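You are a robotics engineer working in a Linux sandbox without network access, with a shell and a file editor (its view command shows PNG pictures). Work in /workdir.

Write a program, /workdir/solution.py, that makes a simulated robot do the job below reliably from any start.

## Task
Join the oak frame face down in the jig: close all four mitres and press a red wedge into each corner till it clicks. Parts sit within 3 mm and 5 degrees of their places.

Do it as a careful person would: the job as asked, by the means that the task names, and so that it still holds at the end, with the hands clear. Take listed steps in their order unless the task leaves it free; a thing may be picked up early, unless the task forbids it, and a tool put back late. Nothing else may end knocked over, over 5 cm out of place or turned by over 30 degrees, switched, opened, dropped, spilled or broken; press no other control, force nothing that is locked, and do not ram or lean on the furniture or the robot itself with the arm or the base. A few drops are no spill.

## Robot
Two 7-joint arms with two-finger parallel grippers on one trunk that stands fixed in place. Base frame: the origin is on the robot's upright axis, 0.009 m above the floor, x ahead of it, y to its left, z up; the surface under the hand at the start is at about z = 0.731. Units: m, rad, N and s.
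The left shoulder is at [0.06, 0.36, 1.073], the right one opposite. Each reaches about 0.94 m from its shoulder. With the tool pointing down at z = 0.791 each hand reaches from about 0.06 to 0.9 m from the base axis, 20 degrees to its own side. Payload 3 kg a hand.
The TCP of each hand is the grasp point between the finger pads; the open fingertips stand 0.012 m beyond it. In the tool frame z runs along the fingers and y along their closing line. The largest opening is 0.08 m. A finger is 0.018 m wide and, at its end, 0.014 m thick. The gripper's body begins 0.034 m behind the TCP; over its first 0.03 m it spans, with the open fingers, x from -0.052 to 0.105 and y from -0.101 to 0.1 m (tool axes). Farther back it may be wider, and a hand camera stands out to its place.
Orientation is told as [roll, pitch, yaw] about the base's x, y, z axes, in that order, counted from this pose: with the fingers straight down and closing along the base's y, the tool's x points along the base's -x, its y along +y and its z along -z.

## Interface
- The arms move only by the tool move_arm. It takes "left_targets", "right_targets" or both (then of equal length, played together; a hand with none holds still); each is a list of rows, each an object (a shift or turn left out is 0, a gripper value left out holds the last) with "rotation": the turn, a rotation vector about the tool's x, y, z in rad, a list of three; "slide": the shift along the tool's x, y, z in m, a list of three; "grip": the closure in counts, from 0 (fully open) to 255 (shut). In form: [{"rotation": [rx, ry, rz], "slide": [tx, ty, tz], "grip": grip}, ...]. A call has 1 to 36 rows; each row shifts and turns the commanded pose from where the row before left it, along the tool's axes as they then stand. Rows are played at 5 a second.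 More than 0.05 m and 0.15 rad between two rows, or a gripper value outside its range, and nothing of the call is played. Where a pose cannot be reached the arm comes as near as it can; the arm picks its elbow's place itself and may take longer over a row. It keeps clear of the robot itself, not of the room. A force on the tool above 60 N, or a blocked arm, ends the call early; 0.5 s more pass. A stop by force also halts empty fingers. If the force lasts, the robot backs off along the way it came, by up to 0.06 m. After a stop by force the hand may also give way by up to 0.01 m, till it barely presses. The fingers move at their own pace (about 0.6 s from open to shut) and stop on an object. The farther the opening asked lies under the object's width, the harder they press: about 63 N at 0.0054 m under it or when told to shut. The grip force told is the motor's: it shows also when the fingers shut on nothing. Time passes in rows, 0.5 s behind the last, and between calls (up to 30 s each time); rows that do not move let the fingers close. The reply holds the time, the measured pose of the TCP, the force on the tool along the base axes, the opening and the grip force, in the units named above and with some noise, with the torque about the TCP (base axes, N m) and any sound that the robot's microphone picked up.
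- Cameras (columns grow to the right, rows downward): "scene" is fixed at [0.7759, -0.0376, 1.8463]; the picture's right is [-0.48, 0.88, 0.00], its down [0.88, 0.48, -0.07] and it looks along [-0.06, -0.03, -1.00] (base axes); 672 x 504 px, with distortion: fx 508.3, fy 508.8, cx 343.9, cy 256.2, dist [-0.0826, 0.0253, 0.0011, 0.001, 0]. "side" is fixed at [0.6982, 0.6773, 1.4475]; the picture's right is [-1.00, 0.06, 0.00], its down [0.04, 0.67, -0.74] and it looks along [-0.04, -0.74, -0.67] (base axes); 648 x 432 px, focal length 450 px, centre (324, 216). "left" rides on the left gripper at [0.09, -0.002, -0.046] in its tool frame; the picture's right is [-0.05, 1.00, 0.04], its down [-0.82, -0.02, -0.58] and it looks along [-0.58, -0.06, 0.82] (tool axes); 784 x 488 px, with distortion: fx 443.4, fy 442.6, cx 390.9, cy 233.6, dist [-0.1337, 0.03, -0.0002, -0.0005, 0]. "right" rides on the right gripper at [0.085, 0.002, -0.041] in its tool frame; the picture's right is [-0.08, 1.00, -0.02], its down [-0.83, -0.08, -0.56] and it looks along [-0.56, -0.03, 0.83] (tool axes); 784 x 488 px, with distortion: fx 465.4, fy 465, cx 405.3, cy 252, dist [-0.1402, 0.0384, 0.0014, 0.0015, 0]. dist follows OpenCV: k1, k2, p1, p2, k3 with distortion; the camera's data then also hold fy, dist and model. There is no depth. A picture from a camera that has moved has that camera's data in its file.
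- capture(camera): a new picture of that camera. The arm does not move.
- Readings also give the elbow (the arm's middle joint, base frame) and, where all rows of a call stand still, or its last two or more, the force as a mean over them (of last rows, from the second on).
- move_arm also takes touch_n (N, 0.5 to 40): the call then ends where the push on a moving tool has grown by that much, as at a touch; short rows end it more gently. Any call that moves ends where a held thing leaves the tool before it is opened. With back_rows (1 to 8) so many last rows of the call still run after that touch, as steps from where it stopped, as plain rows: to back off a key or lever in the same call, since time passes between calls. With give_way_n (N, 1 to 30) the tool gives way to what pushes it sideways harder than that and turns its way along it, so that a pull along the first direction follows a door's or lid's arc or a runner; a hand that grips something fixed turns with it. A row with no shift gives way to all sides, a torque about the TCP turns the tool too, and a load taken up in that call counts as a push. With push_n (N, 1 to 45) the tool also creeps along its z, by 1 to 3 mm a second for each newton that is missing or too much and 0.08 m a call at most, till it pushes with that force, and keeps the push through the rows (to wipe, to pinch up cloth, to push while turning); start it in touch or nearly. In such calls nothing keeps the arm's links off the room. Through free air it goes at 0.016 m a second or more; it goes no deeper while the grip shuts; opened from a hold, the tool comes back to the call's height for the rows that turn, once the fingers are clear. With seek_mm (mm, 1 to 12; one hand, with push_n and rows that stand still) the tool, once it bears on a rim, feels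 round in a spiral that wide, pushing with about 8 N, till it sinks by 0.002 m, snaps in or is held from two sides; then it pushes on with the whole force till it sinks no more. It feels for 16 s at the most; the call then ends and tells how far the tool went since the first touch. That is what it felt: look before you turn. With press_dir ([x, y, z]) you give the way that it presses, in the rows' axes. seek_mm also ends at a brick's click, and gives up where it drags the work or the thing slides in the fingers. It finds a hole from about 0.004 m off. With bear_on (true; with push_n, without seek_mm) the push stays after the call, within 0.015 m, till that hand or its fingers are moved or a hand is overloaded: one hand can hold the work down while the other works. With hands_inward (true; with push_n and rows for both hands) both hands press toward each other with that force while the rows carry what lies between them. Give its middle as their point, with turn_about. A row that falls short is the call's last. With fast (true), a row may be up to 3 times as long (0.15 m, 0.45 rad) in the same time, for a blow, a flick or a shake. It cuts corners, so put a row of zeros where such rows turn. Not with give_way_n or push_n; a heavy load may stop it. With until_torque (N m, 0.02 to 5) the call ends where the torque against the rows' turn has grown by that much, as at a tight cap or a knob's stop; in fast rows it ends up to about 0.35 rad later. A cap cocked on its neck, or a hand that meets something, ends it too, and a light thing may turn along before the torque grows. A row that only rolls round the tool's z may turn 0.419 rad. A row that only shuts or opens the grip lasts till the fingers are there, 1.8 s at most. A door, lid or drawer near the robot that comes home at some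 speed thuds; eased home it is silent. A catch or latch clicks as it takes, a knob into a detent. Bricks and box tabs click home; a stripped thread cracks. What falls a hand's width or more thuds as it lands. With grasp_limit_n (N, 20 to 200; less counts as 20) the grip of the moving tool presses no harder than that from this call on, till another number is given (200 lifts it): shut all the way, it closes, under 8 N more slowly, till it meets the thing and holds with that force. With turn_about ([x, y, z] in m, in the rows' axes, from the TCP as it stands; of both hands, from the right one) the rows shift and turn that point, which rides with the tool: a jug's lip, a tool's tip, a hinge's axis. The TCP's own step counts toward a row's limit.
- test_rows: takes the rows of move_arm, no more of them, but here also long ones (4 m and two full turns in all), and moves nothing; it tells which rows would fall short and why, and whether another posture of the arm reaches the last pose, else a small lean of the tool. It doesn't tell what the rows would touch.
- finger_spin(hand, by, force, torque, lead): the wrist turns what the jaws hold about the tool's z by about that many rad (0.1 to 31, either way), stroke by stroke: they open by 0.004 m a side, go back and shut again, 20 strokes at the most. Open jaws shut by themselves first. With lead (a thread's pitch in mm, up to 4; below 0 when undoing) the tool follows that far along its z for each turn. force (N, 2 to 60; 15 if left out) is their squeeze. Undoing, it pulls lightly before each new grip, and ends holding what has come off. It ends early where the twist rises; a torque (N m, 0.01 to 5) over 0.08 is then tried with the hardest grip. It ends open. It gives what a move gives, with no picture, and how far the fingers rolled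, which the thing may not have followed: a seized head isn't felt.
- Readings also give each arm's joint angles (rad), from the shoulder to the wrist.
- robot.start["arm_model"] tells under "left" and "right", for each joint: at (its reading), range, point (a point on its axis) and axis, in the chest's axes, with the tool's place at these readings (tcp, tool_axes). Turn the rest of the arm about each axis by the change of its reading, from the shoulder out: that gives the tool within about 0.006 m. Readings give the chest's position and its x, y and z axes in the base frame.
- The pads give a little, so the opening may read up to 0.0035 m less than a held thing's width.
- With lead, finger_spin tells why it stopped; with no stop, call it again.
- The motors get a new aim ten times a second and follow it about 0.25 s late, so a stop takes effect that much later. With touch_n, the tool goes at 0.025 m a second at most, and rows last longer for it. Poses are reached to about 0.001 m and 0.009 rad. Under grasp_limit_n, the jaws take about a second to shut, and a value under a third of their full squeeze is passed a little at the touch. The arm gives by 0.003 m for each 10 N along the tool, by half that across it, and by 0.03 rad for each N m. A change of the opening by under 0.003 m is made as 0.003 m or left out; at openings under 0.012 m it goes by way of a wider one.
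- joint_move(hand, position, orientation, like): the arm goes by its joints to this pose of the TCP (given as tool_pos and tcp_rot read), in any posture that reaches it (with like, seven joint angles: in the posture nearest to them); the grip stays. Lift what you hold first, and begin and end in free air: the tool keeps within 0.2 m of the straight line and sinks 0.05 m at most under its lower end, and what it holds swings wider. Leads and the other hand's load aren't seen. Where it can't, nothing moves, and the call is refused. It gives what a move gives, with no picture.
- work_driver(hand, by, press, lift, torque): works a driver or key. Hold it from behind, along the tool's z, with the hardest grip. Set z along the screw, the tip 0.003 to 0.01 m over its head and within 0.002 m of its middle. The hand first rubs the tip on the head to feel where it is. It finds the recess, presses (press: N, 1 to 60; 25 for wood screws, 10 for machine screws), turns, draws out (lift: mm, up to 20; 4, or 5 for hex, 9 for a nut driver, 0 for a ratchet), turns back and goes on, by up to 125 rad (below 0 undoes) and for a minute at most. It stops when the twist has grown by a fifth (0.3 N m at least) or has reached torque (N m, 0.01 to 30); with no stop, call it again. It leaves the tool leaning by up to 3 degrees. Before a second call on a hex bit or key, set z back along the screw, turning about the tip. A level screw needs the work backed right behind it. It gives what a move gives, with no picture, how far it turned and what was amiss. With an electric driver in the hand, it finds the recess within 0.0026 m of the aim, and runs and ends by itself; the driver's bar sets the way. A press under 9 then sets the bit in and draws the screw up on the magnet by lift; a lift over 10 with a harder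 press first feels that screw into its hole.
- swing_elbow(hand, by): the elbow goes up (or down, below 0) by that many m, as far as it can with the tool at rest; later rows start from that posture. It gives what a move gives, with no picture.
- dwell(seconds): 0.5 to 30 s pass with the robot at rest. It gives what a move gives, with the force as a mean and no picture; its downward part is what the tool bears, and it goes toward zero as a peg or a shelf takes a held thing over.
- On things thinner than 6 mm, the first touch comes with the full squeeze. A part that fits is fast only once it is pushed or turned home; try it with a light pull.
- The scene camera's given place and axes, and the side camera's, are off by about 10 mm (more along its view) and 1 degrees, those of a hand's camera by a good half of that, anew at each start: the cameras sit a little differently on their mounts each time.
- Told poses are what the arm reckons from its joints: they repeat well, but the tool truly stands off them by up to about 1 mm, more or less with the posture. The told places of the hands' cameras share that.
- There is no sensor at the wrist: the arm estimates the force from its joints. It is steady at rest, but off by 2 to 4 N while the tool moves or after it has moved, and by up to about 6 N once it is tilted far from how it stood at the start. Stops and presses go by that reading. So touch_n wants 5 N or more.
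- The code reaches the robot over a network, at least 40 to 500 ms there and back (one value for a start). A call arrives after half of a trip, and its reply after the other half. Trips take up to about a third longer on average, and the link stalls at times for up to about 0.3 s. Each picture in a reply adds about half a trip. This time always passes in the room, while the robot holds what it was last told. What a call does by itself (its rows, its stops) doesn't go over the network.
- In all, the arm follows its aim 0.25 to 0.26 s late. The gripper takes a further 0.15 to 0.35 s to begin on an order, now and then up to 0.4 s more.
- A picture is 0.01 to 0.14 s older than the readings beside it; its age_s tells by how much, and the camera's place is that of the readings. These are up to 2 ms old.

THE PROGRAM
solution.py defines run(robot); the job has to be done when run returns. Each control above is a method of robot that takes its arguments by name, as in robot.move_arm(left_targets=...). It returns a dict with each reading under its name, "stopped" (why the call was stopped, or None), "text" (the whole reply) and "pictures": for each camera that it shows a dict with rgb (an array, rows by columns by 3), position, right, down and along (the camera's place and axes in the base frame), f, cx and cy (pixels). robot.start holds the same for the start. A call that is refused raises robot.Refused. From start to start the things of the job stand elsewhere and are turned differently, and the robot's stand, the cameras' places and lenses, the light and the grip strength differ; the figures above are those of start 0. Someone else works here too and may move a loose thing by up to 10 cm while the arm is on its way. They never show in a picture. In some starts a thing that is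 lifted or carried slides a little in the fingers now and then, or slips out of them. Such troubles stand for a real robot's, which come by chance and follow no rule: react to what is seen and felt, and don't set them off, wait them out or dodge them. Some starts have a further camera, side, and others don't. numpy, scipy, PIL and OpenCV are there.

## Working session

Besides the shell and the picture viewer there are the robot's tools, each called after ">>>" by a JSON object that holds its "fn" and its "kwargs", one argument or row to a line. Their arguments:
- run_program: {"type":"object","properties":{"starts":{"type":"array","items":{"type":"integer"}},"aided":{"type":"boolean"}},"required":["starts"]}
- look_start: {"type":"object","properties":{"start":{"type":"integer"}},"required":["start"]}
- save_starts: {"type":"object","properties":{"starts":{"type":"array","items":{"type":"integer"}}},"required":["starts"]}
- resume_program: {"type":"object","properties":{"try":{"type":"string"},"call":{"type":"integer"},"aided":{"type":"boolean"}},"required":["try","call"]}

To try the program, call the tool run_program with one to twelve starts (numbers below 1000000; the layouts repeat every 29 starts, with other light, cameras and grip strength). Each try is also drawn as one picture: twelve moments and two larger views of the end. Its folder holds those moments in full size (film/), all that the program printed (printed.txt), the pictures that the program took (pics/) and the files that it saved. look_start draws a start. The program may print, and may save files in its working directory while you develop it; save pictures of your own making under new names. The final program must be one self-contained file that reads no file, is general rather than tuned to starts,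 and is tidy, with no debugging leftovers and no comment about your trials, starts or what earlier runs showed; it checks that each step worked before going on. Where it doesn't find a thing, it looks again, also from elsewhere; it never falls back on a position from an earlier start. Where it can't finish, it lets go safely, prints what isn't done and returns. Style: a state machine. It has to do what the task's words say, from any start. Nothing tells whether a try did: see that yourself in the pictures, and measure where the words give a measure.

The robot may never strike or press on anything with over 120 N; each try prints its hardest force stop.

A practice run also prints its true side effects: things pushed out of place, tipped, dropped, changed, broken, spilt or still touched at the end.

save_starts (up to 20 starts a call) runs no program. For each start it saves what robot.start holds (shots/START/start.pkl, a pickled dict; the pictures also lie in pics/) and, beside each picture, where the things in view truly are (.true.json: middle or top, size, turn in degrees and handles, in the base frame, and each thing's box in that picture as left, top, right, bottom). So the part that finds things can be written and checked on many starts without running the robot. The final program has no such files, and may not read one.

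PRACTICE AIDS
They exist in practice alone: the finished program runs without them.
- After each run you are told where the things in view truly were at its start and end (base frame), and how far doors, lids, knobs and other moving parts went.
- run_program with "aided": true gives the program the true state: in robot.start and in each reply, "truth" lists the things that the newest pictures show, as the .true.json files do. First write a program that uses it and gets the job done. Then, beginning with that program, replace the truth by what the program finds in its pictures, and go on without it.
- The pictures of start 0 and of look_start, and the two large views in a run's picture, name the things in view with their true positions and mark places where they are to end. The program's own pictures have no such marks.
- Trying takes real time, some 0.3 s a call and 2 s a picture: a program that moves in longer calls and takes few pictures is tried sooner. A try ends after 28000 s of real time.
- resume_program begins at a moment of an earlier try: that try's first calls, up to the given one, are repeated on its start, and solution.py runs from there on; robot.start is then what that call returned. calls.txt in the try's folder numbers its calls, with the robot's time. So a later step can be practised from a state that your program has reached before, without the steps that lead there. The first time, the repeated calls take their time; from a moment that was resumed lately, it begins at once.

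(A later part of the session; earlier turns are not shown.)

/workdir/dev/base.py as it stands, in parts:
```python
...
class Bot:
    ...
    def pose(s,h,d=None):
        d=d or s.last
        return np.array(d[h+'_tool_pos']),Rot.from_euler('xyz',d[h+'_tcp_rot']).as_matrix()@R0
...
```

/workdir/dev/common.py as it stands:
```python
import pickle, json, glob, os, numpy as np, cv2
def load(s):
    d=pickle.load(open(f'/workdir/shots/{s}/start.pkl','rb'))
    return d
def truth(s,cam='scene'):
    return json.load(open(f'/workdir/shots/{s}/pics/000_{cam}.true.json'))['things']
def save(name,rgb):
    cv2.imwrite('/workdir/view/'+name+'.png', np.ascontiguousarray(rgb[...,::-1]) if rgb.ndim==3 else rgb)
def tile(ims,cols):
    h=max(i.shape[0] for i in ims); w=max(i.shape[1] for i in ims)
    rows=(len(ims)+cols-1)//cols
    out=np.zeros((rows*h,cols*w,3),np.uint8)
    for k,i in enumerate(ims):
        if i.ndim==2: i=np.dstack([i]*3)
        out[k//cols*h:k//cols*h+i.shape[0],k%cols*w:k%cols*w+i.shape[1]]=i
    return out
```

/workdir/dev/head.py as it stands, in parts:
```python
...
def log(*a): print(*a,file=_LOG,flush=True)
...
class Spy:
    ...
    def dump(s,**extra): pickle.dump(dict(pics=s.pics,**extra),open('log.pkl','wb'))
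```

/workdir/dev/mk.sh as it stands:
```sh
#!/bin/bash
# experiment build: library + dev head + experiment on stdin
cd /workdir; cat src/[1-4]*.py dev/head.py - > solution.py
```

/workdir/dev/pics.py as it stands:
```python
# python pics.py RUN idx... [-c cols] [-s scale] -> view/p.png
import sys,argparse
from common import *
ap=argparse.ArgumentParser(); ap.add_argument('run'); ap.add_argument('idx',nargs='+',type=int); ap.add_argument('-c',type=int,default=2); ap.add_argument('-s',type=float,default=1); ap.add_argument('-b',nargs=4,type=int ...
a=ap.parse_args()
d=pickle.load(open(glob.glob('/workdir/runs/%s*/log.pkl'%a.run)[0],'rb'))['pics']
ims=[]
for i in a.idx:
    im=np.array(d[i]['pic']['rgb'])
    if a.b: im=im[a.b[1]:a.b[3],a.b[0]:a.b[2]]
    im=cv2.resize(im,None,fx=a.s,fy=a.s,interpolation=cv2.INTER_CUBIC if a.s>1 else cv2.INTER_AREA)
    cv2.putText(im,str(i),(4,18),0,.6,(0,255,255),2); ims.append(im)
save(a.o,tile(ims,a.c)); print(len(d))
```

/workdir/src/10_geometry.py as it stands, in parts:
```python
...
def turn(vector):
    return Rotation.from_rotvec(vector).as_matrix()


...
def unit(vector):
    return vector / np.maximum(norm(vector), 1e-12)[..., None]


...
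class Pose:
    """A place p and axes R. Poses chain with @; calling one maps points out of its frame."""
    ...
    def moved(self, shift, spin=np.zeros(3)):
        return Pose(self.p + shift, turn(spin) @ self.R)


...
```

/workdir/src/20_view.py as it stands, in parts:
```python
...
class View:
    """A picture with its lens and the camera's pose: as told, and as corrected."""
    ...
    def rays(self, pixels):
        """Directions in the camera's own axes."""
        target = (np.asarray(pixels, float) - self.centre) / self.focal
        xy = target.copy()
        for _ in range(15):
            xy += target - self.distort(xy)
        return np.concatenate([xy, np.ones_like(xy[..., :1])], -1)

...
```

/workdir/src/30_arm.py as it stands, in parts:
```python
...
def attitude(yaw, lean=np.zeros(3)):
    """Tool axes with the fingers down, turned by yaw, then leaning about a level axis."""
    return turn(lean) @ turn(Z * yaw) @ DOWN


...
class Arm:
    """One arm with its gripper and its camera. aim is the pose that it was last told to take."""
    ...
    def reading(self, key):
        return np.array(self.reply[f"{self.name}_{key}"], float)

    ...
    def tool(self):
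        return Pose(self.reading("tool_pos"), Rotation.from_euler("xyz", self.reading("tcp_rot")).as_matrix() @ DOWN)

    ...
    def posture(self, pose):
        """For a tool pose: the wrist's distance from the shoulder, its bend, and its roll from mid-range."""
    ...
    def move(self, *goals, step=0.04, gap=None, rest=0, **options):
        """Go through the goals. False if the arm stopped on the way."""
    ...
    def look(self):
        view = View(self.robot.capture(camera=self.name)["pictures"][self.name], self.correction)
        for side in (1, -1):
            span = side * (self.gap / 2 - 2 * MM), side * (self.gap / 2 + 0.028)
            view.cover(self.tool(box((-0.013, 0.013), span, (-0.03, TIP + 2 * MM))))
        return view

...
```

View /workdir/view/p.png

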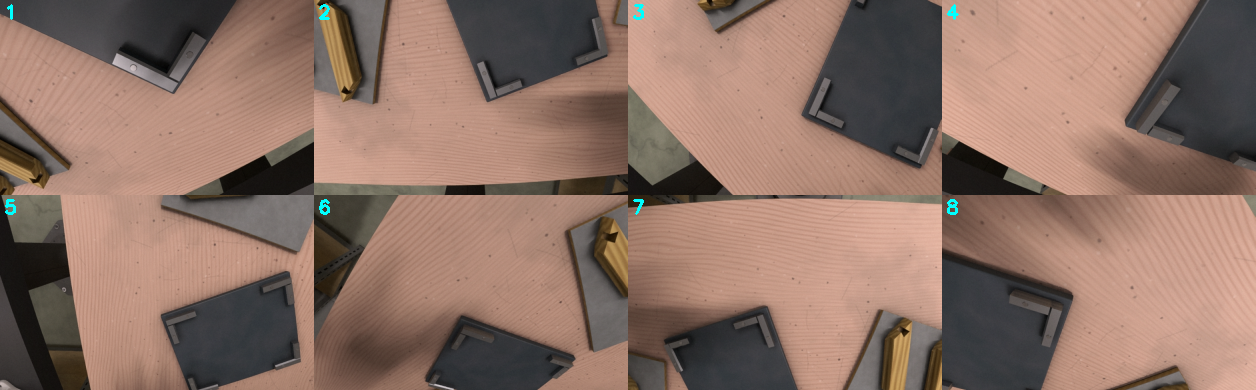

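```bash
cd /workdir/dev; python - <<'E'
from lib import *
class R: pass
def swivel(a):
    e=a.reading('elbow')-a.shoulder; w=a.tool(-Z*.207)-a.shoulder; w=unit(w); e=e-w*(e@w)
    up=unit(Z-w*w[2]); return np.degrees(np.arctan2(e@np.cross(up,w),e@up))
for s in (19,3,6):
    r=R(); r.start=load(s); d=pickle.load(open(f'../runs/011_start{s}/log.pkl','rb'))
    print(s,truth(s)[0]['centre'])
    for i,p in enumerate(d['pics']):
        if p['cam']=='right' or (s==19 and p['cam']=='left'):
            a=Arm(r,p['cam']); a.reply=p['read']
            print(i,p['cam'][0],str(d['tags'][i])[:7],'tcp',a.tool.p,'elbow',a.reading('elbow'),'sw %.0f'%swivel(a),'q',a.reading('joint angles'),np.array(a.posture(a.tool)),'STOP' if a.reply['stopped'] else '')
E
```

```text
19 [0.707, -0.041, 0.749]
1 l cal tcp [0.57 0.05 0.86] elbow [0.22 0.22 1.32] sw -8 q [ 0.81  0.46 -0.27  2.03  0.2   0.67 -3.22] [ 0.51  0.62 -2.31] 
2 l cal tcp [0.57 0.06 0.96] elbow [0.16 0.26 1.37] sw -6 q [ 1.14  0.22 -0.58  2.21 -0.18  0.54 -2.2 ] [ 0.46  0.51 -1.2 ] 
3 l cal tcp [0.53 0.01 0.93] elbow [0.13 0.16 1.32] sw -18 q [ 1.51  0.5  -0.78  1.99 -0.3   0.94 -1.17] [ 0.52  0.76 -0.07] 
4 l cal tcp [0.56 0.07 0.85] elbow [0.21 0.21 1.32] sw -12 q [ 0.94  0.46 -0.41  2.1   0.3   0.64 -1.81] [ 0.49  0.57 -0.82] 
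5 l cal tcp [0.55 0.08 1.  ] elbow [0.17 0.23 1.35] sw -13 q [ 1.23  0.33 -0.71  1.9   0.    1.2  -0.81] [0.54 0.92 0.16] 
6 l cal tcp [0.6  0.03 0.84] elbow [0.29 0.15 1.17] sw -28 q [ 0.89  1.05 -0.57  1.12  0.43  1.7  -0.2 ] [0.68 1.   0.79] 
7 l cal tcp [0.5  0.09 0.93] elbow [0.14 0.26 1.37] sw -10 q [ 1.45  0.2  -0.91  2.31  0.24  0.72 -0.16] [0.44 0.64 0.8 ] 
8 l cal tcp [0.57 0.06 0.96] elbow [0.2  0.18 1.31] sw -25 q [ 1.17  0.58 -0.86  1.74  0.65  1.42  0.35] [0.57 0.93 1.36] 
9 l cal tcp [0.55 0.04 0.86] elbow [0.14 0.13 1.29] sw -35 q [ 1.51  0.69 -0.97  2.06  0.79  0.83  1.03] [0.49 0.59 2.33] 
10 l jig tcp [ 0.67 -0.11  0.98] elbow [0.22 0.17 1.28] sw -12 q [ 1.    0.64 -0.39  1.55 -0.17  0.6  -2.29] [ 0.62  0.57 -1.24] 
11 l jig tcp [0.67 0.02 0.99] elbow [0.21 0.22 1.33] sw -9 q [ 0.94  0.43 -0.45  1.92 -0.21  0.41 -2.4 ] [ 0.54  0.4  -1.28] 
12 l survey tcp [0.56 0.28 1.06] elbow [0.06 0.43 1.39] sw 13 q [ 0.8  -0.34 -0.66  2.55 -0.66  0.44 -2.49] [ 0.36  0.34 -1.92] 
13 l survey tcp [0.7  0.28 1.06] elbow [0.17 0.31 1.38] sw -7 q [ 0.92  0.16 -0.8   2.12  0.1   0.41 -3.06] [ 0.49  0.39 -2.06] 
14 l survey tcp [0.84 0.28 1.07] elbow [0.28 0.27 1.3 ] sw -22 q [ 0.59  0.6  -0.59  1.51  0.41  0.64 -3.25] [ 0.62  0.56 -2.17] 
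15 l ('long  tcp [0.62 0.22 0.92] elbow [0.17 0.12 1.26] sw -44 q [ 1.42  0.82 -1.18  1.96  0.32  1.   -1.45] [ 0.53  0.8  -0.03] 
16 l ('long  tcp [0.52 0.22 0.92] elbow [0.09 0.13 1.3 ] sw -40 q [ 1.78  0.7  -1.37  2.3   0.28  0.92 -1.37] [0.44 0.75 0.09] 
17 l ('long  tcp [0.65 0.13 0.92] elbow [0.19 0.11 1.23] sw -46 q [ 1.34  0.92 -1.08  1.69  0.35  1.17 -1.35] [ 0.59  0.88 -0.02] 
18 l ('long  tcp [0.55 0.13 0.92] elbow [0.11 0.11 1.28] sw -42 q [ 1.68  0.77 -1.22  2.05  0.31  1.06 -1.28] [0.5  0.83 0.11] 
19 r cal tcp [ 0.56 -0.12  0.86] elbow [ 0.24 -0.32  1.34] sw -9 q [ 0.06  0.37  0.39  2.21 -0.24  0.59  1.72] [ 0.46  0.55 -2.33] 
20 r cal tcp [ 0.55 -0.12  0.96] elbow [ 0.22 -0.34  1.36] sw -9 q [-0.19  0.29  0.61  2.05  0.06  1.07  0.78] [ 0.51  0.87 -1.41] 
21 r cal tcp [ 0.6  -0.11  0.93] elbow [ 0.33 -0.32  1.25] sw -23 q [-0.01  0.77  0.61  1.4  -0.3   1.69  0.24] [ 0.64  1.   -0.81] 
22 r cal tcp [ 0.54 -0.14  0.85] elbow [ 0.25 -0.36  1.34] sw -16 q [-0.25  0.41  0.65  2.28 -0.45  0.59  0.34] [ 0.44  0.51 -0.82] 
23 r cal tcp [ 0.53 -0.16  0.99] elbow [ 0.18 -0.34  1.38] sw -8 q [-0.35  0.17  0.84  2.1  -0.34  1.19 -0.53] [ 0.49  0.9  -0.19] 
24 r cal tcp [ 0.53 -0.1   0.84] elbow [ 0.28 -0.31  1.3 ] sw -23 q [-0.02  0.57  0.72  2.09 -1.1   1.14 -0.58] [ 0.47  0.63 -0.13] 
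25 r cal tcp [ 0.57 -0.21  0.92] elbow [ 0.22 -0.41  1.35] sw -19 q [-0.76  0.36  1.06  2.24 -0.45  0.77 -1.39] [0.45 0.65 0.92] 
26 r cal tcp [ 0.55 -0.15  0.95] elbow [ 0.16 -0.35  1.38] sw -7 q [-0.75  0.1   1.18  2.42 -0.78  0.51 -1.74] [0.39 0.36 0.88] 
27 r cal tcp [ 0.58 -0.14  0.86] elbow [ 0.3  -0.44  1.28] sw -38 q [-0.63  0.72  1.05  2.11 -0.89  0.84 -2.52] [0.48 0.56 2.31] 
28 r jig tcp [ 0.71 -0.12  0.98] elbow [ 0.29 -0.44  1.29] sw -39 q [-0.63  0.69  1.06  1.92 -1.08  0.54 -2.5 ] [0.52 0.27 2.47] 
29 r jig tcp [ 0.66 -0.01  0.98] elbow [ 0.3  -0.38  1.29] sw -37 q [-0.39  0.67  1.03  1.88 -1.15  0.61 -2.26] [0.53 0.29 1.96] 
30 r survey tcp [ 0.6  -0.25  1.04] elbow [ 0.13 -0.46  1.38] sw -22 q [-1.65  0.36  1.82  2.42 -0.88  0.44 -2.44] [0.39 0.26 2.15] STOP
31 r survey tcp [ 0.65 -0.31  1.05] elbow [ 0.15 -0.45  1.37] sw -21 q [-1.48  0.33  1.56  2.27 -0.74  0.46 -2.62] [0.44 0.33 2.29] STOP
32 r survey tcp [ 0.85 -0.38  1.06] elbow [ 0.3  -0.48  1.26] sw -41 q [-0.72  0.78  0.95  1.44 -0.85  0.79 -2.74] [0.63 0.57 2.4 ] 
33 r ('short tcp [ 0.73 -0.31  0.92] elbow [ 0.3  -0.39  1.29] sw -22 q [-0.35  0.6   0.6   1.77 -1.01  1.01 -1.18] [0.56 0.64 0.46] 
34 r ('short tcp [ 0.82 -0.27  0.92] elbow [ 0.36 -0.36  1.21] sw -30 q [-0.16  0.91  0.58  1.24 -1.03  1.21 -1.3 ] [0.66 0.81 0.62] 
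35 r ('short tcp [ 0.73 -0.37  0.92] elbow [ 0.31 -0.4   1.28] sw -21 q [-0.34  0.66  0.55  1.63 -0.9   1.19 -0.98] [0.59 0.79 0.29] 
36 r ('short tcp [ 0.83 -0.37  0.92] elbow [ 0.37 -0.37  1.18] sw -25 q [-0.15  1.01  0.47  1.   -0.91  1.38 -1.17] [0.69 0.92 0.46] 
37 r ('wedge tcp [ 0.77 -0.22  0.82] elbow [ 0.36 -0.37  1.21] sw -31 q [-0.19  0.91  0.55  1.56 -1.25  0.86 -1.32] [0.6  0.47 0.58] 
38 r ('wedge tcp [ 0.83 -0.16  0.82] elbow [ 0.38 -0.32  1.15] sw -37 q [-0.02  1.12  0.55  1.15 -1.18  1.   -1.46] [0.67 0.66 0.77] 
39 r ('wedge tcp [ 0.59 -0.34  0.82] elbow [ 0.26 -0.4   1.33] sw -17 q [-0.4   0.45  0.51  2.24 -1.23  0.74 -0.87] [ 0.43  0.32 -0.03] 
40 r ('wedge tcp [ 0.67 -0.31  0.82] elbow [ 0.3  -0.4   1.29] sw -22 q [-0.34  0.63  0.53  1.97 -1.18  0.86 -0.95] [0.5  0.45 0.17] 
41 r ('wedge tcp [ 0.7  -0.19  0.82] elbow [ 0.34 -0.35  1.24] sw -28 q [-0.12  0.83  0.57  1.67 -1.12  1.06 -0.92] [0.58 0.64 0.23] 
42 r ('wedge tcp [ 0.78 -0.16  0.82] elbow [ 0.37 -0.31  1.17] sw -31 q [ 0.02  1.05  0.53  1.25 -1.08  1.18 -1.07] [0.66 0.78 0.4 ] 
43 r ('wedge tcp [ 0.6  -0.27  0.82] elbow [ 0.28 -0.38  1.31] sw -20 q [-0.3   0.51  0.57  2.17 -1.17  0.84 -0.81] [0.45 0.42 0.  ] 
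44 r ('wedge tcp [ 0.67 -0.24  0.82] elbow [ 0.32 -0.37  1.27] sw -25 q [-0.22  0.7   0.57  1.87 -1.14  0.96 -0.9 ] [0.53 0.55 0.18] 
3 [0.684, 0.013, 0.754]
19 r cal tcp [ 0.5  -0.06  0.86] elbow [ 0.23 -0.3   1.35] sw -9 q [ 0.16  0.34  0.42  2.29 -0.26  0.56  1.77] [ 0.44  0.52 -2.37] 
20 r cal tcp [ 0.49 -0.09  0.96] elbow [ 0.18 -0.33  1.37] sw -5 q [-0.13  0.16  0.63  2.19  0.14  1.03  0.71] [ 0.47  0.85 -1.39] 
21 r cal tcp [ 0.57 -0.09  0.94] elbow [ 0.31 -0.3   1.27] sw -20 q [ 0.04  0.68  0.58  1.51 -0.29  1.66  0.18] [ 0.62  1.   -0.77] 
22 r cal tcp [ 0.51 -0.12  0.85] elbow [ 0.24 -0.34  1.34] sw -14 q [-0.17  0.36  0.62  2.34 -0.41  0.55  0.27] [ 0.43  0.48 -0.77] 
23 r cal tcp [ 0.54 -0.15  0.99] elbow [ 0.19 -0.33  1.37] sw -8 q [-0.25  0.19  0.77  2.08 -0.37  1.18 -0.6 ] [ 0.5   0.89 -0.12] 
24 r cal tcp [ 0.53 -0.05  0.85] elbow [ 0.28 -0.29  1.3 ] sw -23 q [ 0.1   0.59  0.68  2.02 -1.1   1.15 -0.65] [ 0.49  0.64 -0.07] 
25 r cal tcp [ 0.6  -0.16  0.92] elbow [ 0.26 -0.4   1.33] sw -24 q [-0.56  0.48  0.96  2.1  -0.54  0.83 -1.38] [0.49 0.67 0.96] 
26 r cal tcp [ 0.56 -0.07  0.96] elbow [ 0.21 -0.35  1.36] sw -17 q [-0.45  0.29  1.03  2.24 -0.94  0.66 -1.65] [0.44 0.41 0.94] 
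27 r cal tcp [ 0.56 -0.05  0.85] elbow [ 0.32 -0.4   1.27] sw -41 q [-0.42  0.78  1.02  2.01 -0.89  0.88 -2.5 ] [0.5  0.59 2.28] 
28 r jig tcp [ 0.69 -0.03  0.99] elbow [ 0.29 -0.36  1.31] sw -31 q [-0.27  0.6   0.9   1.81 -1.11  0.74 -1.92] [0.55 0.42 1.34] 
29 r jig tcp [0.69 0.1  0.99] elbow [ 0.32 -0.28  1.25] sw -37 q [ 0.08  0.79  0.82  1.46 -1.13  0.94 -1.87] [0.62 0.58 1.28] 
30 r survey tcp [ 0.59 -0.29  1.07] elbow [ 0.07 -0.29  1.39] sw 13 q [-0.62 -0.29  0.78  2.45 -0.13  0.48 -2.46] [0.4  0.46 1.27] 
31 r survey tcp [ 0.7  -0.29  1.08] elbow [ 0.19 -0.39  1.37] sw -13 q [-0.76  0.21  0.94  2.02 -0.71  0.68 -2.12] [0.51 0.52 1.4 ] STOP
32 r survey tcp [ 0.78 -0.25  1.06] elbow [ 0.25 -0.39  1.33] sw -21 q [-0.45  0.43  0.71  1.81 -1.32  0.65 -1.65] [0.54 0.28 0.72] 
33 r ('short tcp [ 0.75 -0.22  0.92] elbow [ 0.31 -0.36  1.28] sw -24 q [-0.18  0.65  0.59  1.76 -1.46  1.   -1.11] [0.55 0.46 0.22] 
34 r ('short tcp [ 0.82 -0.15  0.92] elbow [ 0.35 -0.31  1.21] sw -31 q [ 0.01  0.92  0.57  1.31 -1.42  1.13 -1.26] [0.64 0.65 0.46] 
35 r ('short tcp [ 0.79 -0.3   0.92] elbow [ 0.32 -0.39  1.28] sw -25 q [-0.29  0.68  0.56  1.71 -1.5   0.9  -1.2 ] [0.56 0.39 0.26] 
36 r ('short tcp [ 0.86 -0.23  0.92] elbow [ 0.36 -0.34  1.2 ] sw -31 q [-0.09  0.94  0.55  1.28 -1.44  1.04 -1.34] [0.65 0.6  0.52] 
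37 r ('wedge tcp [ 0.69 -0.32  0.82] elbow [ 0.34 -0.37  1.24] sw -23 q [-0.18  0.81  0.52  1.68 -1.19  1.37 -0.65] [ 0.58  0.76 -0.1 ] 
38 r ('wedge tcp [ 0.77 -0.32  0.82] elbow [ 0.37 -0.35  1.18] sw -24 q [-0.07  1.02  0.46  1.28 -1.18  1.44 -0.82] [0.65 0.85 0.07] 
39 r ('wedge tcp [ 0.66 -0.22  0.82] elbow [ 0.35 -0.32  1.23] sw -25 q [-0.03  0.86  0.57  1.62 -1.12  1.48 -0.56] [ 0.59  0.82 -0.15] 
40 r ('wedge tcp [ 0.74 -0.22  0.82] elbow [ 0.37 -0.3   1.17] sw -25 q [ 0.07  1.05  0.5   1.22 -1.13  1.55 -0.74] [0.66 0.9  0.01] 
41 r ('wedge tcp [ 0.62 -0.13  0.82] elbow [ 0.33 -0.3   1.25] sw -26 q [ 0.06  0.79  0.6   1.8  -1.28  1.34 -0.61] [ 0.54  0.69 -0.16] 
42 r ('wedge tcp [ 0.7  -0.1   0.82] elbow [ 0.35 -0.27  1.19] sw -29 q [ 0.15  0.98  0.57  1.45 -1.29  1.41 -0.76] [0.62 0.79 0.01] 
43 r ('wedge tcp [ 0.77 -0.36  0.82] elbow [ 0.35 -0.39  1.22] sw -25 q [-0.22  0.88  0.45  1.59 -1.44  1.08 -0.93] [0.59 0.56 0.07] 
44 r ('wedge tcp [ 0.84 -0.33  0.82] elbow [ 0.38 -0.35  1.14] sw -29 q [-0.09  1.11  0.44  1.15 -1.37  1.17 -1.11] [0.67 0.73 0.31] 
6 [0.587, -0.147, 0.756]
25 r cal tcp [ 0.44 -0.22  0.86] elbow [ 0.14 -0.33  1.39] sw -1 q [-0.1   0.01  0.46  2.71 -0.02  0.41  1.6 ] [ 0.32  0.4  -2.38] 
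26 r cal tcp [ 0.43 -0.22  0.96] elbow [ 0.08 -0.33  1.4 ] sw 4 q [-0.05 -0.19  0.33  2.55  0.32  1.01  0.59] [ 0.36  0.82 -1.39] 
27 r cal tcp [ 0.48 -0.22  0.94] elbow [ 0.21 -0.34  1.36] sw -5 q [-0.02  0.23  0.35  2.12 -0.04  1.41  0.09] [ 0.49  0.99 -0.81] 
28 r cal tcp [ 0.41 -0.24  0.85] elbow [ 0.13 -0.33  1.39] sw 1 q [-0.03 -0.04  0.36  2.82  0.04  0.36  0.02] [ 0.28  0.35 -0.84] 
29 r cal tcp [ 0.4  -0.27  1.  ] elbow [ 0.02 -0.34  1.4 ] sw 6 q [ 0.07 -0.37  0.29  2.62 -0.12  1.11 -0.69] [ 0.35  0.88 -0.23] 
30 r cal tcp [ 0.41 -0.21  0.85] elbow [ 0.17 -0.31  1.38] sw -6 q [ 0.12  0.13  0.47  2.61 -0.92  0.84 -0.52] [ 0.33  0.52 -0.36] 
31 r cal tcp [ 0.44 -0.32  0.93] elbow [ 0.07 -0.36  1.4 ] sw 1 q [ 0.05 -0.24  0.05  2.76  0.02  0.62 -1.79] [0.3  0.58 0.99] 
32 r cal tcp [ 0.47 -0.25  0.86] elbow [ 0.16 -0.34  1.38] sw -0 q [ 0.22  0.05  0.03  2.67  0.    0.42 -3.12] [0.33 0.41 2.34] 
33 r jig tcp [ 0.54 -0.21  1.  ] elbow [ 0.09 -0.34  1.4 ] sw 1 q [ 0.15 -0.15  0.17  2.56 -0.73  0.45 -1.81] [0.35 0.33 0.78] 
34 r jig tcp [ 0.58 -0.1   1.  ] elbow [ 0.17 -0.31  1.38] sw -4 q [ 0.24  0.11  0.28  2.22 -0.76  0.63 -1.65] [0.45 0.47 0.75] 
35 r survey tcp [ 0.47 -0.44  1.08] elbow [ 0.1  -0.36  1.4 ] sw 0 q [-0.12 -0.12  0.04  2.16 -0.22  1.55 -0.43] [ 0.48  0.96 -0.4 ] 
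36 r survey tcp [ 0.61 -0.44  1.08] elbow [ 0.23 -0.37  1.35] sw -1 q [-0.1   0.31  0.04  1.61 -0.23  1.68 -0.42] [ 0.61  0.98 -0.38] 
37 r survey tcp [ 0.66 -0.53  1.06] elbow [ 0.16 -0.39  1.38] sw 3 q [-0.2   0.07 -0.12  2.18  1.16  0.55  1.5 ] [ 0.45  0.27 -2.01] 
38 r ('long  tcp [ 0.65 -0.37  0.93] elbow [ 0.24 -0.39  1.34] sw 1 q [-0.18  0.34  0.04  1.99  0.6   0.98  1.04] [ 0.52  0.74 -1.75] 
39 r ('long  tcp [ 0.55 -0.37  0.93] elbow [ 0.17 -0.38  1.38] sw 1 q [-0.19  0.1   0.03  2.34  0.65  0.91  0.95] [ 0.42  0.66 -1.64] 
40 r ('wedge tcp [0.63 0.01 0.84] elbow [ 0.3  -0.21  1.24] sw -14 q [ 0.48  0.8   0.26  1.5  -0.74  1.15 -0.87] [0.62 0.82 0.13] 
41 r ('wedge tcp [0.71 0.04 0.84] elbow [ 0.32 -0.18  1.14] sw -15 q [ 0.55  1.11  0.23  0.94 -0.71  1.33 -1.04] [0.7  0.93 0.29] 
42 r ('wedge tcp [ 0.49 -0.52  0.83] elbow [ 0.21 -0.39  1.36] sw -2 q [-0.12  0.23 -0.17  2.51 -1.07  0.5  -0.87] [ 0.35  0.26 -0.19] 
43 r ('wedge tcp [ 0.57 -0.51  0.83] elbow [ 0.25 -0.39  1.34] sw -2 q [-0.12  0.38 -0.11  2.27 -0.91  0.58 -0.99] [0.43 0.38 0.  ] 
```

```bash
cd /workdir; dev/mk.sh <<'E'
def run(robot):
    robot=Spy(robot)
    try: go(robot)
    finally: robot.dump()
def swivel(a):
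    e=a.reading('elbow')-a.shoulder; w=a.tool(-Z*.207)-a.shoulder; w=unit(w); e=e-w*(e@w)
    up=unit(Z-w*w[2]); return np.degrees(np.arctan2(e@np.cross(up,w),e@up))
def go(robot):
    l,r=Arm(robot,'left'),Arm(robot,'right')
    def st(t): print(t,r.tool.p*1000,r.reading('elbow'),'%.0f'%swivel(r),r.reading('joint angles'),r.reply['t'],r.reply['stopped'])
    st('start')
    r.move(Pose([.6,-.25,.95],attitude(0))); st('out')
    for p,yaw in (([.35,.25,1.15],-1.7),([.7,.25,1.15],-2.1),([.5,.2,1.15],1.2)):
        l.move(Pose(p,attitude(yaw)@turn(-Y*1.0)),rest=2); l.look()
    l.move(Pose([.4,.4,1.0],attitude(0)))
    for d in (.4,.4,-.4):
        q=r.reading('joint angles')+[d,0,-d,0,0,0,0]
        r.reply=robot.joint_move(hand='right',position=[.6,-.25,.95],orientation=[0,0,0],like=q.tolist()); st('jm')
    r.aim=Pose([.6,-.25,.95],attitude(0))
    for i in range(3):
        r.move(r.aim.moved(Z*.05),r.aim,rest=5); st('rows')
    for yaw in (1.5,3,0,-1.5,0):
        r.move(Pose(r.aim.p,attitude(yaw))); st('yaw')
    r.reply=robot.swing_elbow(hand='right',by=-.02); st('down')
    r.reply=robot.swing_elbow(hand='right',by=.05); st('up')
    print(robot.test_rows(right_targets=[{'slide':[0,-.1,0]}]))
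E
```

```text
(no output)
```

>>> {"fn": "run_program", "kwargs": {
  "starts": [3],
  "aided": true
}}

```text
start 3: the program ran to its end; ended at 63 s after 23 calls; force stops 0; side effects: none; picture: runs/012_start3/film.png
truly, at the start (base frame, m): frame jig middle [0.684, 0.013, 0.754], turned 81.0 degrees; long oak side middle [0.748, 0.319, 0.76], turned 172.0 degrees; short oak side middle [0.817, -0.243, 0.76], turned 0.0 degrees; long oak side middle [0.742, 0.263, 0.76], turned -16.0 degrees; short oak side middle [0.851, -0.321, 0.76], turned 173.0 degrees; red corner wedge middle [0.713, -0.372, 0.755], turned -138.0 degrees; red corner wedge middle [0.686, -0.269, 0.755], turned 140.0 degrees; red corner wedge middle [0.664, -0.168, 0.747], turned 119.0 degrees; red corner wedge middle [0.812, -0.397, 0.747], turned 3.0 degrees; long side board middle [0.748, 0.302, 0.744], turned -88.0 degrees; short side board middle [0.786, -0.27, 0.744], turned -79.0 degrees
truly, at the end (base frame, m): frame jig middle [0.684, 0.013, 0.754], turned 81.0 degrees; long oak side middle [0.748, 0.319, 0.76], turned 172.0 degrees; short oak side middle [0.817, -0.243, 0.76], turned 0.0 degrees; long oak side middle [0.742, 0.263, 0.76], turned -16.0 degrees; short oak side middle [0.851, -0.321, 0.76], turned 173.0 degrees; red corner wedge middle [0.713, -0.372, 0.755], turned -138.0 degrees; red corner wedge middle [0.686, -0.269, 0.755], turned 140.0 degrees; red corner wedge middle [0.664, -0.168, 0.747], turned 119.0 degrees; red corner wedge middle [0.812, -0.397, 0.747], turned 3.0 degrees; short side board middle [0.786, -0.27, 0.744], turned -79.0 degrees; long side board middle [0.748, 0.302, 0.744], turned -88.0 degrees
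 [ 0.36  0.17 -0.16  2.19  0.04  0.79  0.17] 40.9 None
yaw [ 600.1 -249.8  950. ] [ 0.19 -0.33  1.37] 0 [ 0.23  0.17 -0.03  2.19  0.    0.79 -1.3 ] 43.9 None
yaw [ 599.5 -249.9  949.6] [ 0.19 -0.34  1.37] -1 [ 0.09  0.17  0.11  2.19 -0.02  0.79 -2.78] 47.0 None
yaw [ 600.  -250.2  949.8] [ 0.19 -0.33  1.37] 1 [ 0.3   0.17 -0.1   2.19  0.03  0.78  0.18] 52.2 None
yaw [ 600.1 -250.2  950.2] [ 0.19 -0.32  1.37] 2 [ 0.41  0.17 -0.22  2.19  0.05  0.78  1.67] 55.3 None
yaw [ 600.  -250.2  950.1] [ 0.19 -0.33  1.37] 1 [ 0.28  0.17 -0.08  2.19  0.02  0.78  0.18] 58.3 None
down [ 600.  -250.2  950.2] [ 0.17 -0.24  1.35] 21 [ 1.3   0.38 -1.13  2.17  0.47  0.85 -0.13] 60.6 None
up [ 599.8 -250.6  950.4] [ 0.18 -0.29  1.37] 8 [ 0.87  0.21 -0.68  2.19  0.19  0.8   0.07] 62.3 None
{'stopped': None, 'text': 'every row is in reach', 'every row is in reach': '', 'truth': [{'name': 'frame jig', 'centre': [0.684, 0.013, 0.754], 'size': [0.281, 0.227, 0.028], 'yaw': 81.0, 'tilt': 0, 'foot_top_z': [0.74, 0.768]}, {'name': 'long oak side', 'centre': [0.748, 0.319, 0.76], 'size': [0.238, 0.039, 0.024], 'yaw': 172.0, 'tilt': 0, 'foot_top_z': [0.749, 0.772]}, {'name': 'short oak side', 'centre': [0.817, -0.243, 0.76], 'size': [0.184, 0.039, 0.024], 'yaw': 0.0, 'tilt': 0, 'foot_top_z': [0.749, 0.772]}, {'name': 'long oak side', 'centre': [0.742, 0.263, 0.76], 'size': [0.238, 0.039, 0.024], 'yaw': -16.0, 'tilt': 0, 'foot_top_z': [0.749, 0.772]}, {'name': 'short oak side', 'centre': [0.851, -0.321, 0.76], 'size': [0.184, 0.039, 0.024], 'yaw': 173.0, 'tilt': 0, 'foot_top_z': [0.749, 0.772]}, {'name': 'red corner wedge', 'centre': [0.713, -0.372, 0.755], 'size': [0.025, 0.025, 0.014], 'yaw': -138.0, 'tilt': 0, 'foot_top_z': [0.749, 0.762]}, {'name': 'red corner wedge', 'centre': [0.686, -0.269, 0.755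], 'size': [0.025, 0.025, 0.014], 'yaw': 140.0, 'tilt': 0, 'foot_top_z': [0.749, 0.762]}, {'name': 'red corner wedge', 'centre': [0.664, -0.168, 0.747], 'size': [0.025, 0.025, 0.014], 'yaw': 119.0, 'tilt': 0, 'foot_top_z': [0.74, 0.753]}, {'name': 'red corner wedge', 'centre': [0.812, -0.397, 0.747], 'size': [0.025, 0.025, 0.014], 'yaw': 3.0, 'tilt': 90, 'foot_top_z': [0.729, 0.765]}, {'name': 'short side board', 'centre': [0.786, -0.27, 0.744], 'size': [0.21, 0.284, 0.009], 'yaw': -79.0, 'tilt': 0, 'foot_top_z': [0.74, 0.749]}, {'name': 'long side board', 'centre': [0.748, 0.302, 0.744], 'size': [0.186, 0.255, 0.009], 'yaw': -88.0, 'tilt': 0, 'foot_top_z': [0.74, 0.749]}], 'pictures': {}}
```

```bash
cd /workdir/dev; python pics.py 012 0 1 2
```

```text
3
```

View /workdir/view/p.png

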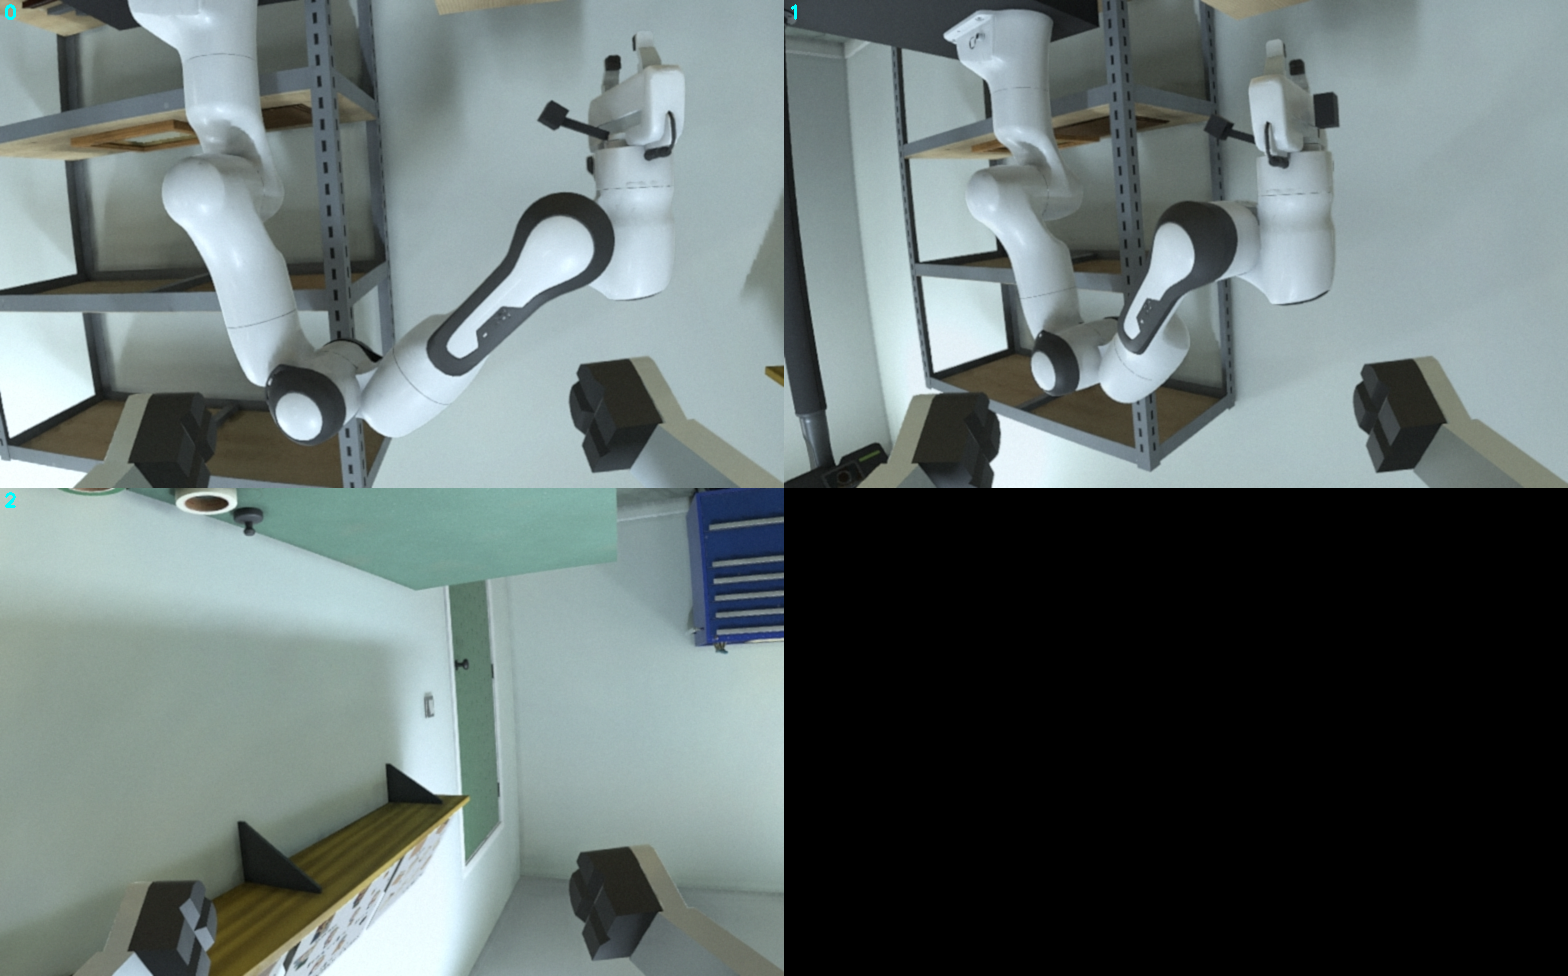

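```bash
cd /workdir/dev; head -9 ../runs/012_start3/printed.txt; python - <<'E'
from lib import *
d=pickle.load(open('../runs/012_start3/log.pkl','rb'))['pics']
a,b=View(d[0]['pic']),View(d[1]['pic'])
def tri(a,u,b,v):
    ra=a.pose.R@a.rays(np.array(u)); rb=b.pose.R@b.rays(np.array(v))
    t=np.linalg.lstsq(np.array([ra,-rb]).T,b.pose.p-a.pose.p,rcond=None)[0]; return np.round((a.pose.p+t[0]*ra)*1000),np.round((b.pose.p+t[1]*rb)*1000)
print(tri(a,(352,295),b,(351,283)),tri(a,(378,108),b,(431,108)))
print(tri(a,(540,122),b,(420,127)),d[0]['read']['right_tool_pos'])
for s in range(29):
    st=load(s); j=[t for t in truth(s)+truth(s,'side') if 'jig' in t['name']][0]['centre']
    print(s,j[:2],st['right_tool_pos'],np.array(st['right_elbow']),st['left_tool_pos'],st['right_tcp_rot'],st['chest axes'][0]) if j[1]>-.07 else 0
E
```

```text
start [ 496.5 -328.2 1068.7] [ 0.04 -0.35  1.4 ] 1 [-0.   -0.33  0.07  2.43  0.03  1.04  0.05] 0.0 None
out [ 599.8 -249.9  950.5] [ 0.19 -0.34  1.37] -1 [ 0.06  0.17  0.15  2.19 -0.04  0.79  0.23] 1.7 None
jm [ 600.  -249.8  950. ] [ 0.19 -0.32  1.37] 2 [ 0.41  0.17 -0.22  2.19  0.05  0.78  0.16] 29.7 None
jm [ 600.3 -250.2  949.6] [ 0.19 -0.31  1.37] 6 [ 0.71  0.19 -0.52  2.19  0.13  0.79  0.11] 31.2 None
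jm [ 600.5 -249.8  950. ] [ 0.19 -0.32  1.37] 2 [ 0.38  0.17 -0.18  2.19  0.04  0.78  0.17] 32.9 None
rows [ 600.3 -250.1  950.3] [ 0.19 -0.33  1.37] 2 [ 0.38  0.17 -0.18  2.19  0.04  0.79  0.17] 35.7 None
rows [ 599.7 -250.7  950.2] [ 0.19 -0.33  1.37] 2 [ 0.37  0.17 -0.17  2.19  0.04  0.78  0.17] 38.3 None
rows [ 600.1 -250.2  950.5] [ 0.19 -0.33  1.37] 2 [ 0.36  0.17 -0.16  2.19  0.04  0.79  0.17] 40.9 None
yaw [ 600.1 -249.8  950. ] [ 0.19 -0.33  1.37] 0 [ 0.23  0.17 -0.03  2.19  0.    0.79 -1.3 ] 43.9 None
(array([ 209., -480., 1262.]), array([ 209., -479., 1267.])) (array([ 241., -877.,  880.]), array([ 241., -877.,  879.]))
(array([ 487., -245., 1026.]), array([ 487., -243., 1016.])) [0.5999, -0.2499, 0.95]
0 [0.735, -0.061] [0.666, -0.2045, 1.0261] [ 0.22 -0.32  1.35] [0.5031, 0.2165, 1.0156] [0.0, 0.0, 0.0] [1.0, 0.0003, 0.0]
3 [0.684, 0.013] [0.4965, -0.3282, 1.0687] [ 0.04 -0.35  1.4 ] [0.5895, 0.1304, 1.0303] [0.0, 0.0, 0.0] [1.0, 0.0003, 0.0]
4 [0.611, -0.04] [0.375, -0.3702, 1.0071] [-0.07 -0.34  1.37] [0.5906, 0.0314, 1.008] [0.0, 0.0, 0.0] [1.0, 0.0004, 0.0]
5 [0.614, -0.003] [0.53, -0.1644, 1.035] [ 0.11 -0.34  1.39] [0.5435, 0.34, 1.0259] [0.0, 0.0, 0.0] [1.0, -0.0003, 0.0]
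7 [0.722, -0.003] [0.4071, -0.3503, 0.996] [-0.03 -0.35  1.39] [0.5605, 0.1147, 1.0774] [0.0, 0.0, 0.0] [1.0, 0.0003, 0.0]
9 [0.656, -0.056] [0.4335, -0.4466, 1.0751] [-0.02 -0.34  1.39] [0.5321, 0.019, 1.0738] [0.0, 0.0, 0.0] [1.0, 0.0, 0.0]
11 [0.73, -0.045] [0.5321, -0.1401, 0.9958] [ 0.14 -0.32  1.39] [0.4587, 0.2429, 1.0029] [0.0, 0.0, 0.0] [1.0, 0.0003, 0.0]
12 [0.652, -0.022] [0.4697, -0.4414, 1.0054] [ 0.05 -0.36  1.4 ] [0.6851, 0.117, 1.0862] [0.0, 0.0, -0.002] [1.0, 0.0, 0.0]
17 [0.631, -0.041] [0.4228, -0.4375, 1.0534] [-0.03 -0.34  1.39] [0.4813, 0.0611, 1.0216] [0.0, 0.0, 0.0] [1.0, 0.0002, 0.0]
19 [0.707, -0.041] [0.4955, -0.4154, 1.0371] [ 0.05 -0.36  1.4 ] [0.5601, 0.0015, 1.0599] [0.0, 0.0, 0.0] [1.0, 0.0002, 0.0]
21 [0.672, -0.06] [0.521, -0.4334, 1.0202] [ 0.09 -0.36  1.4 ] [0.5627, -0.0183, 0.9812] [0.0, 0.0, 0.0] [1.0, -0.0003, 0.0]
25 [0.69, -0.064] [0.4601, -0.3862, 1.0157] [ 0.02 -0.35  1.4 ] [0.5498, -0.0226, 1.0373] [0.0, 0.0, -0.002] [1.0, 0.0, 0.0]
27 [0.68, -0.041] [0.4639, -0.4859, 0.9905] [ 0.06 -0.36  1.4 ] [0.4082, 0.0419, 1.0594] [0.0, 0.0, 0.002] [1.0, 0.0001, 0.0]
```

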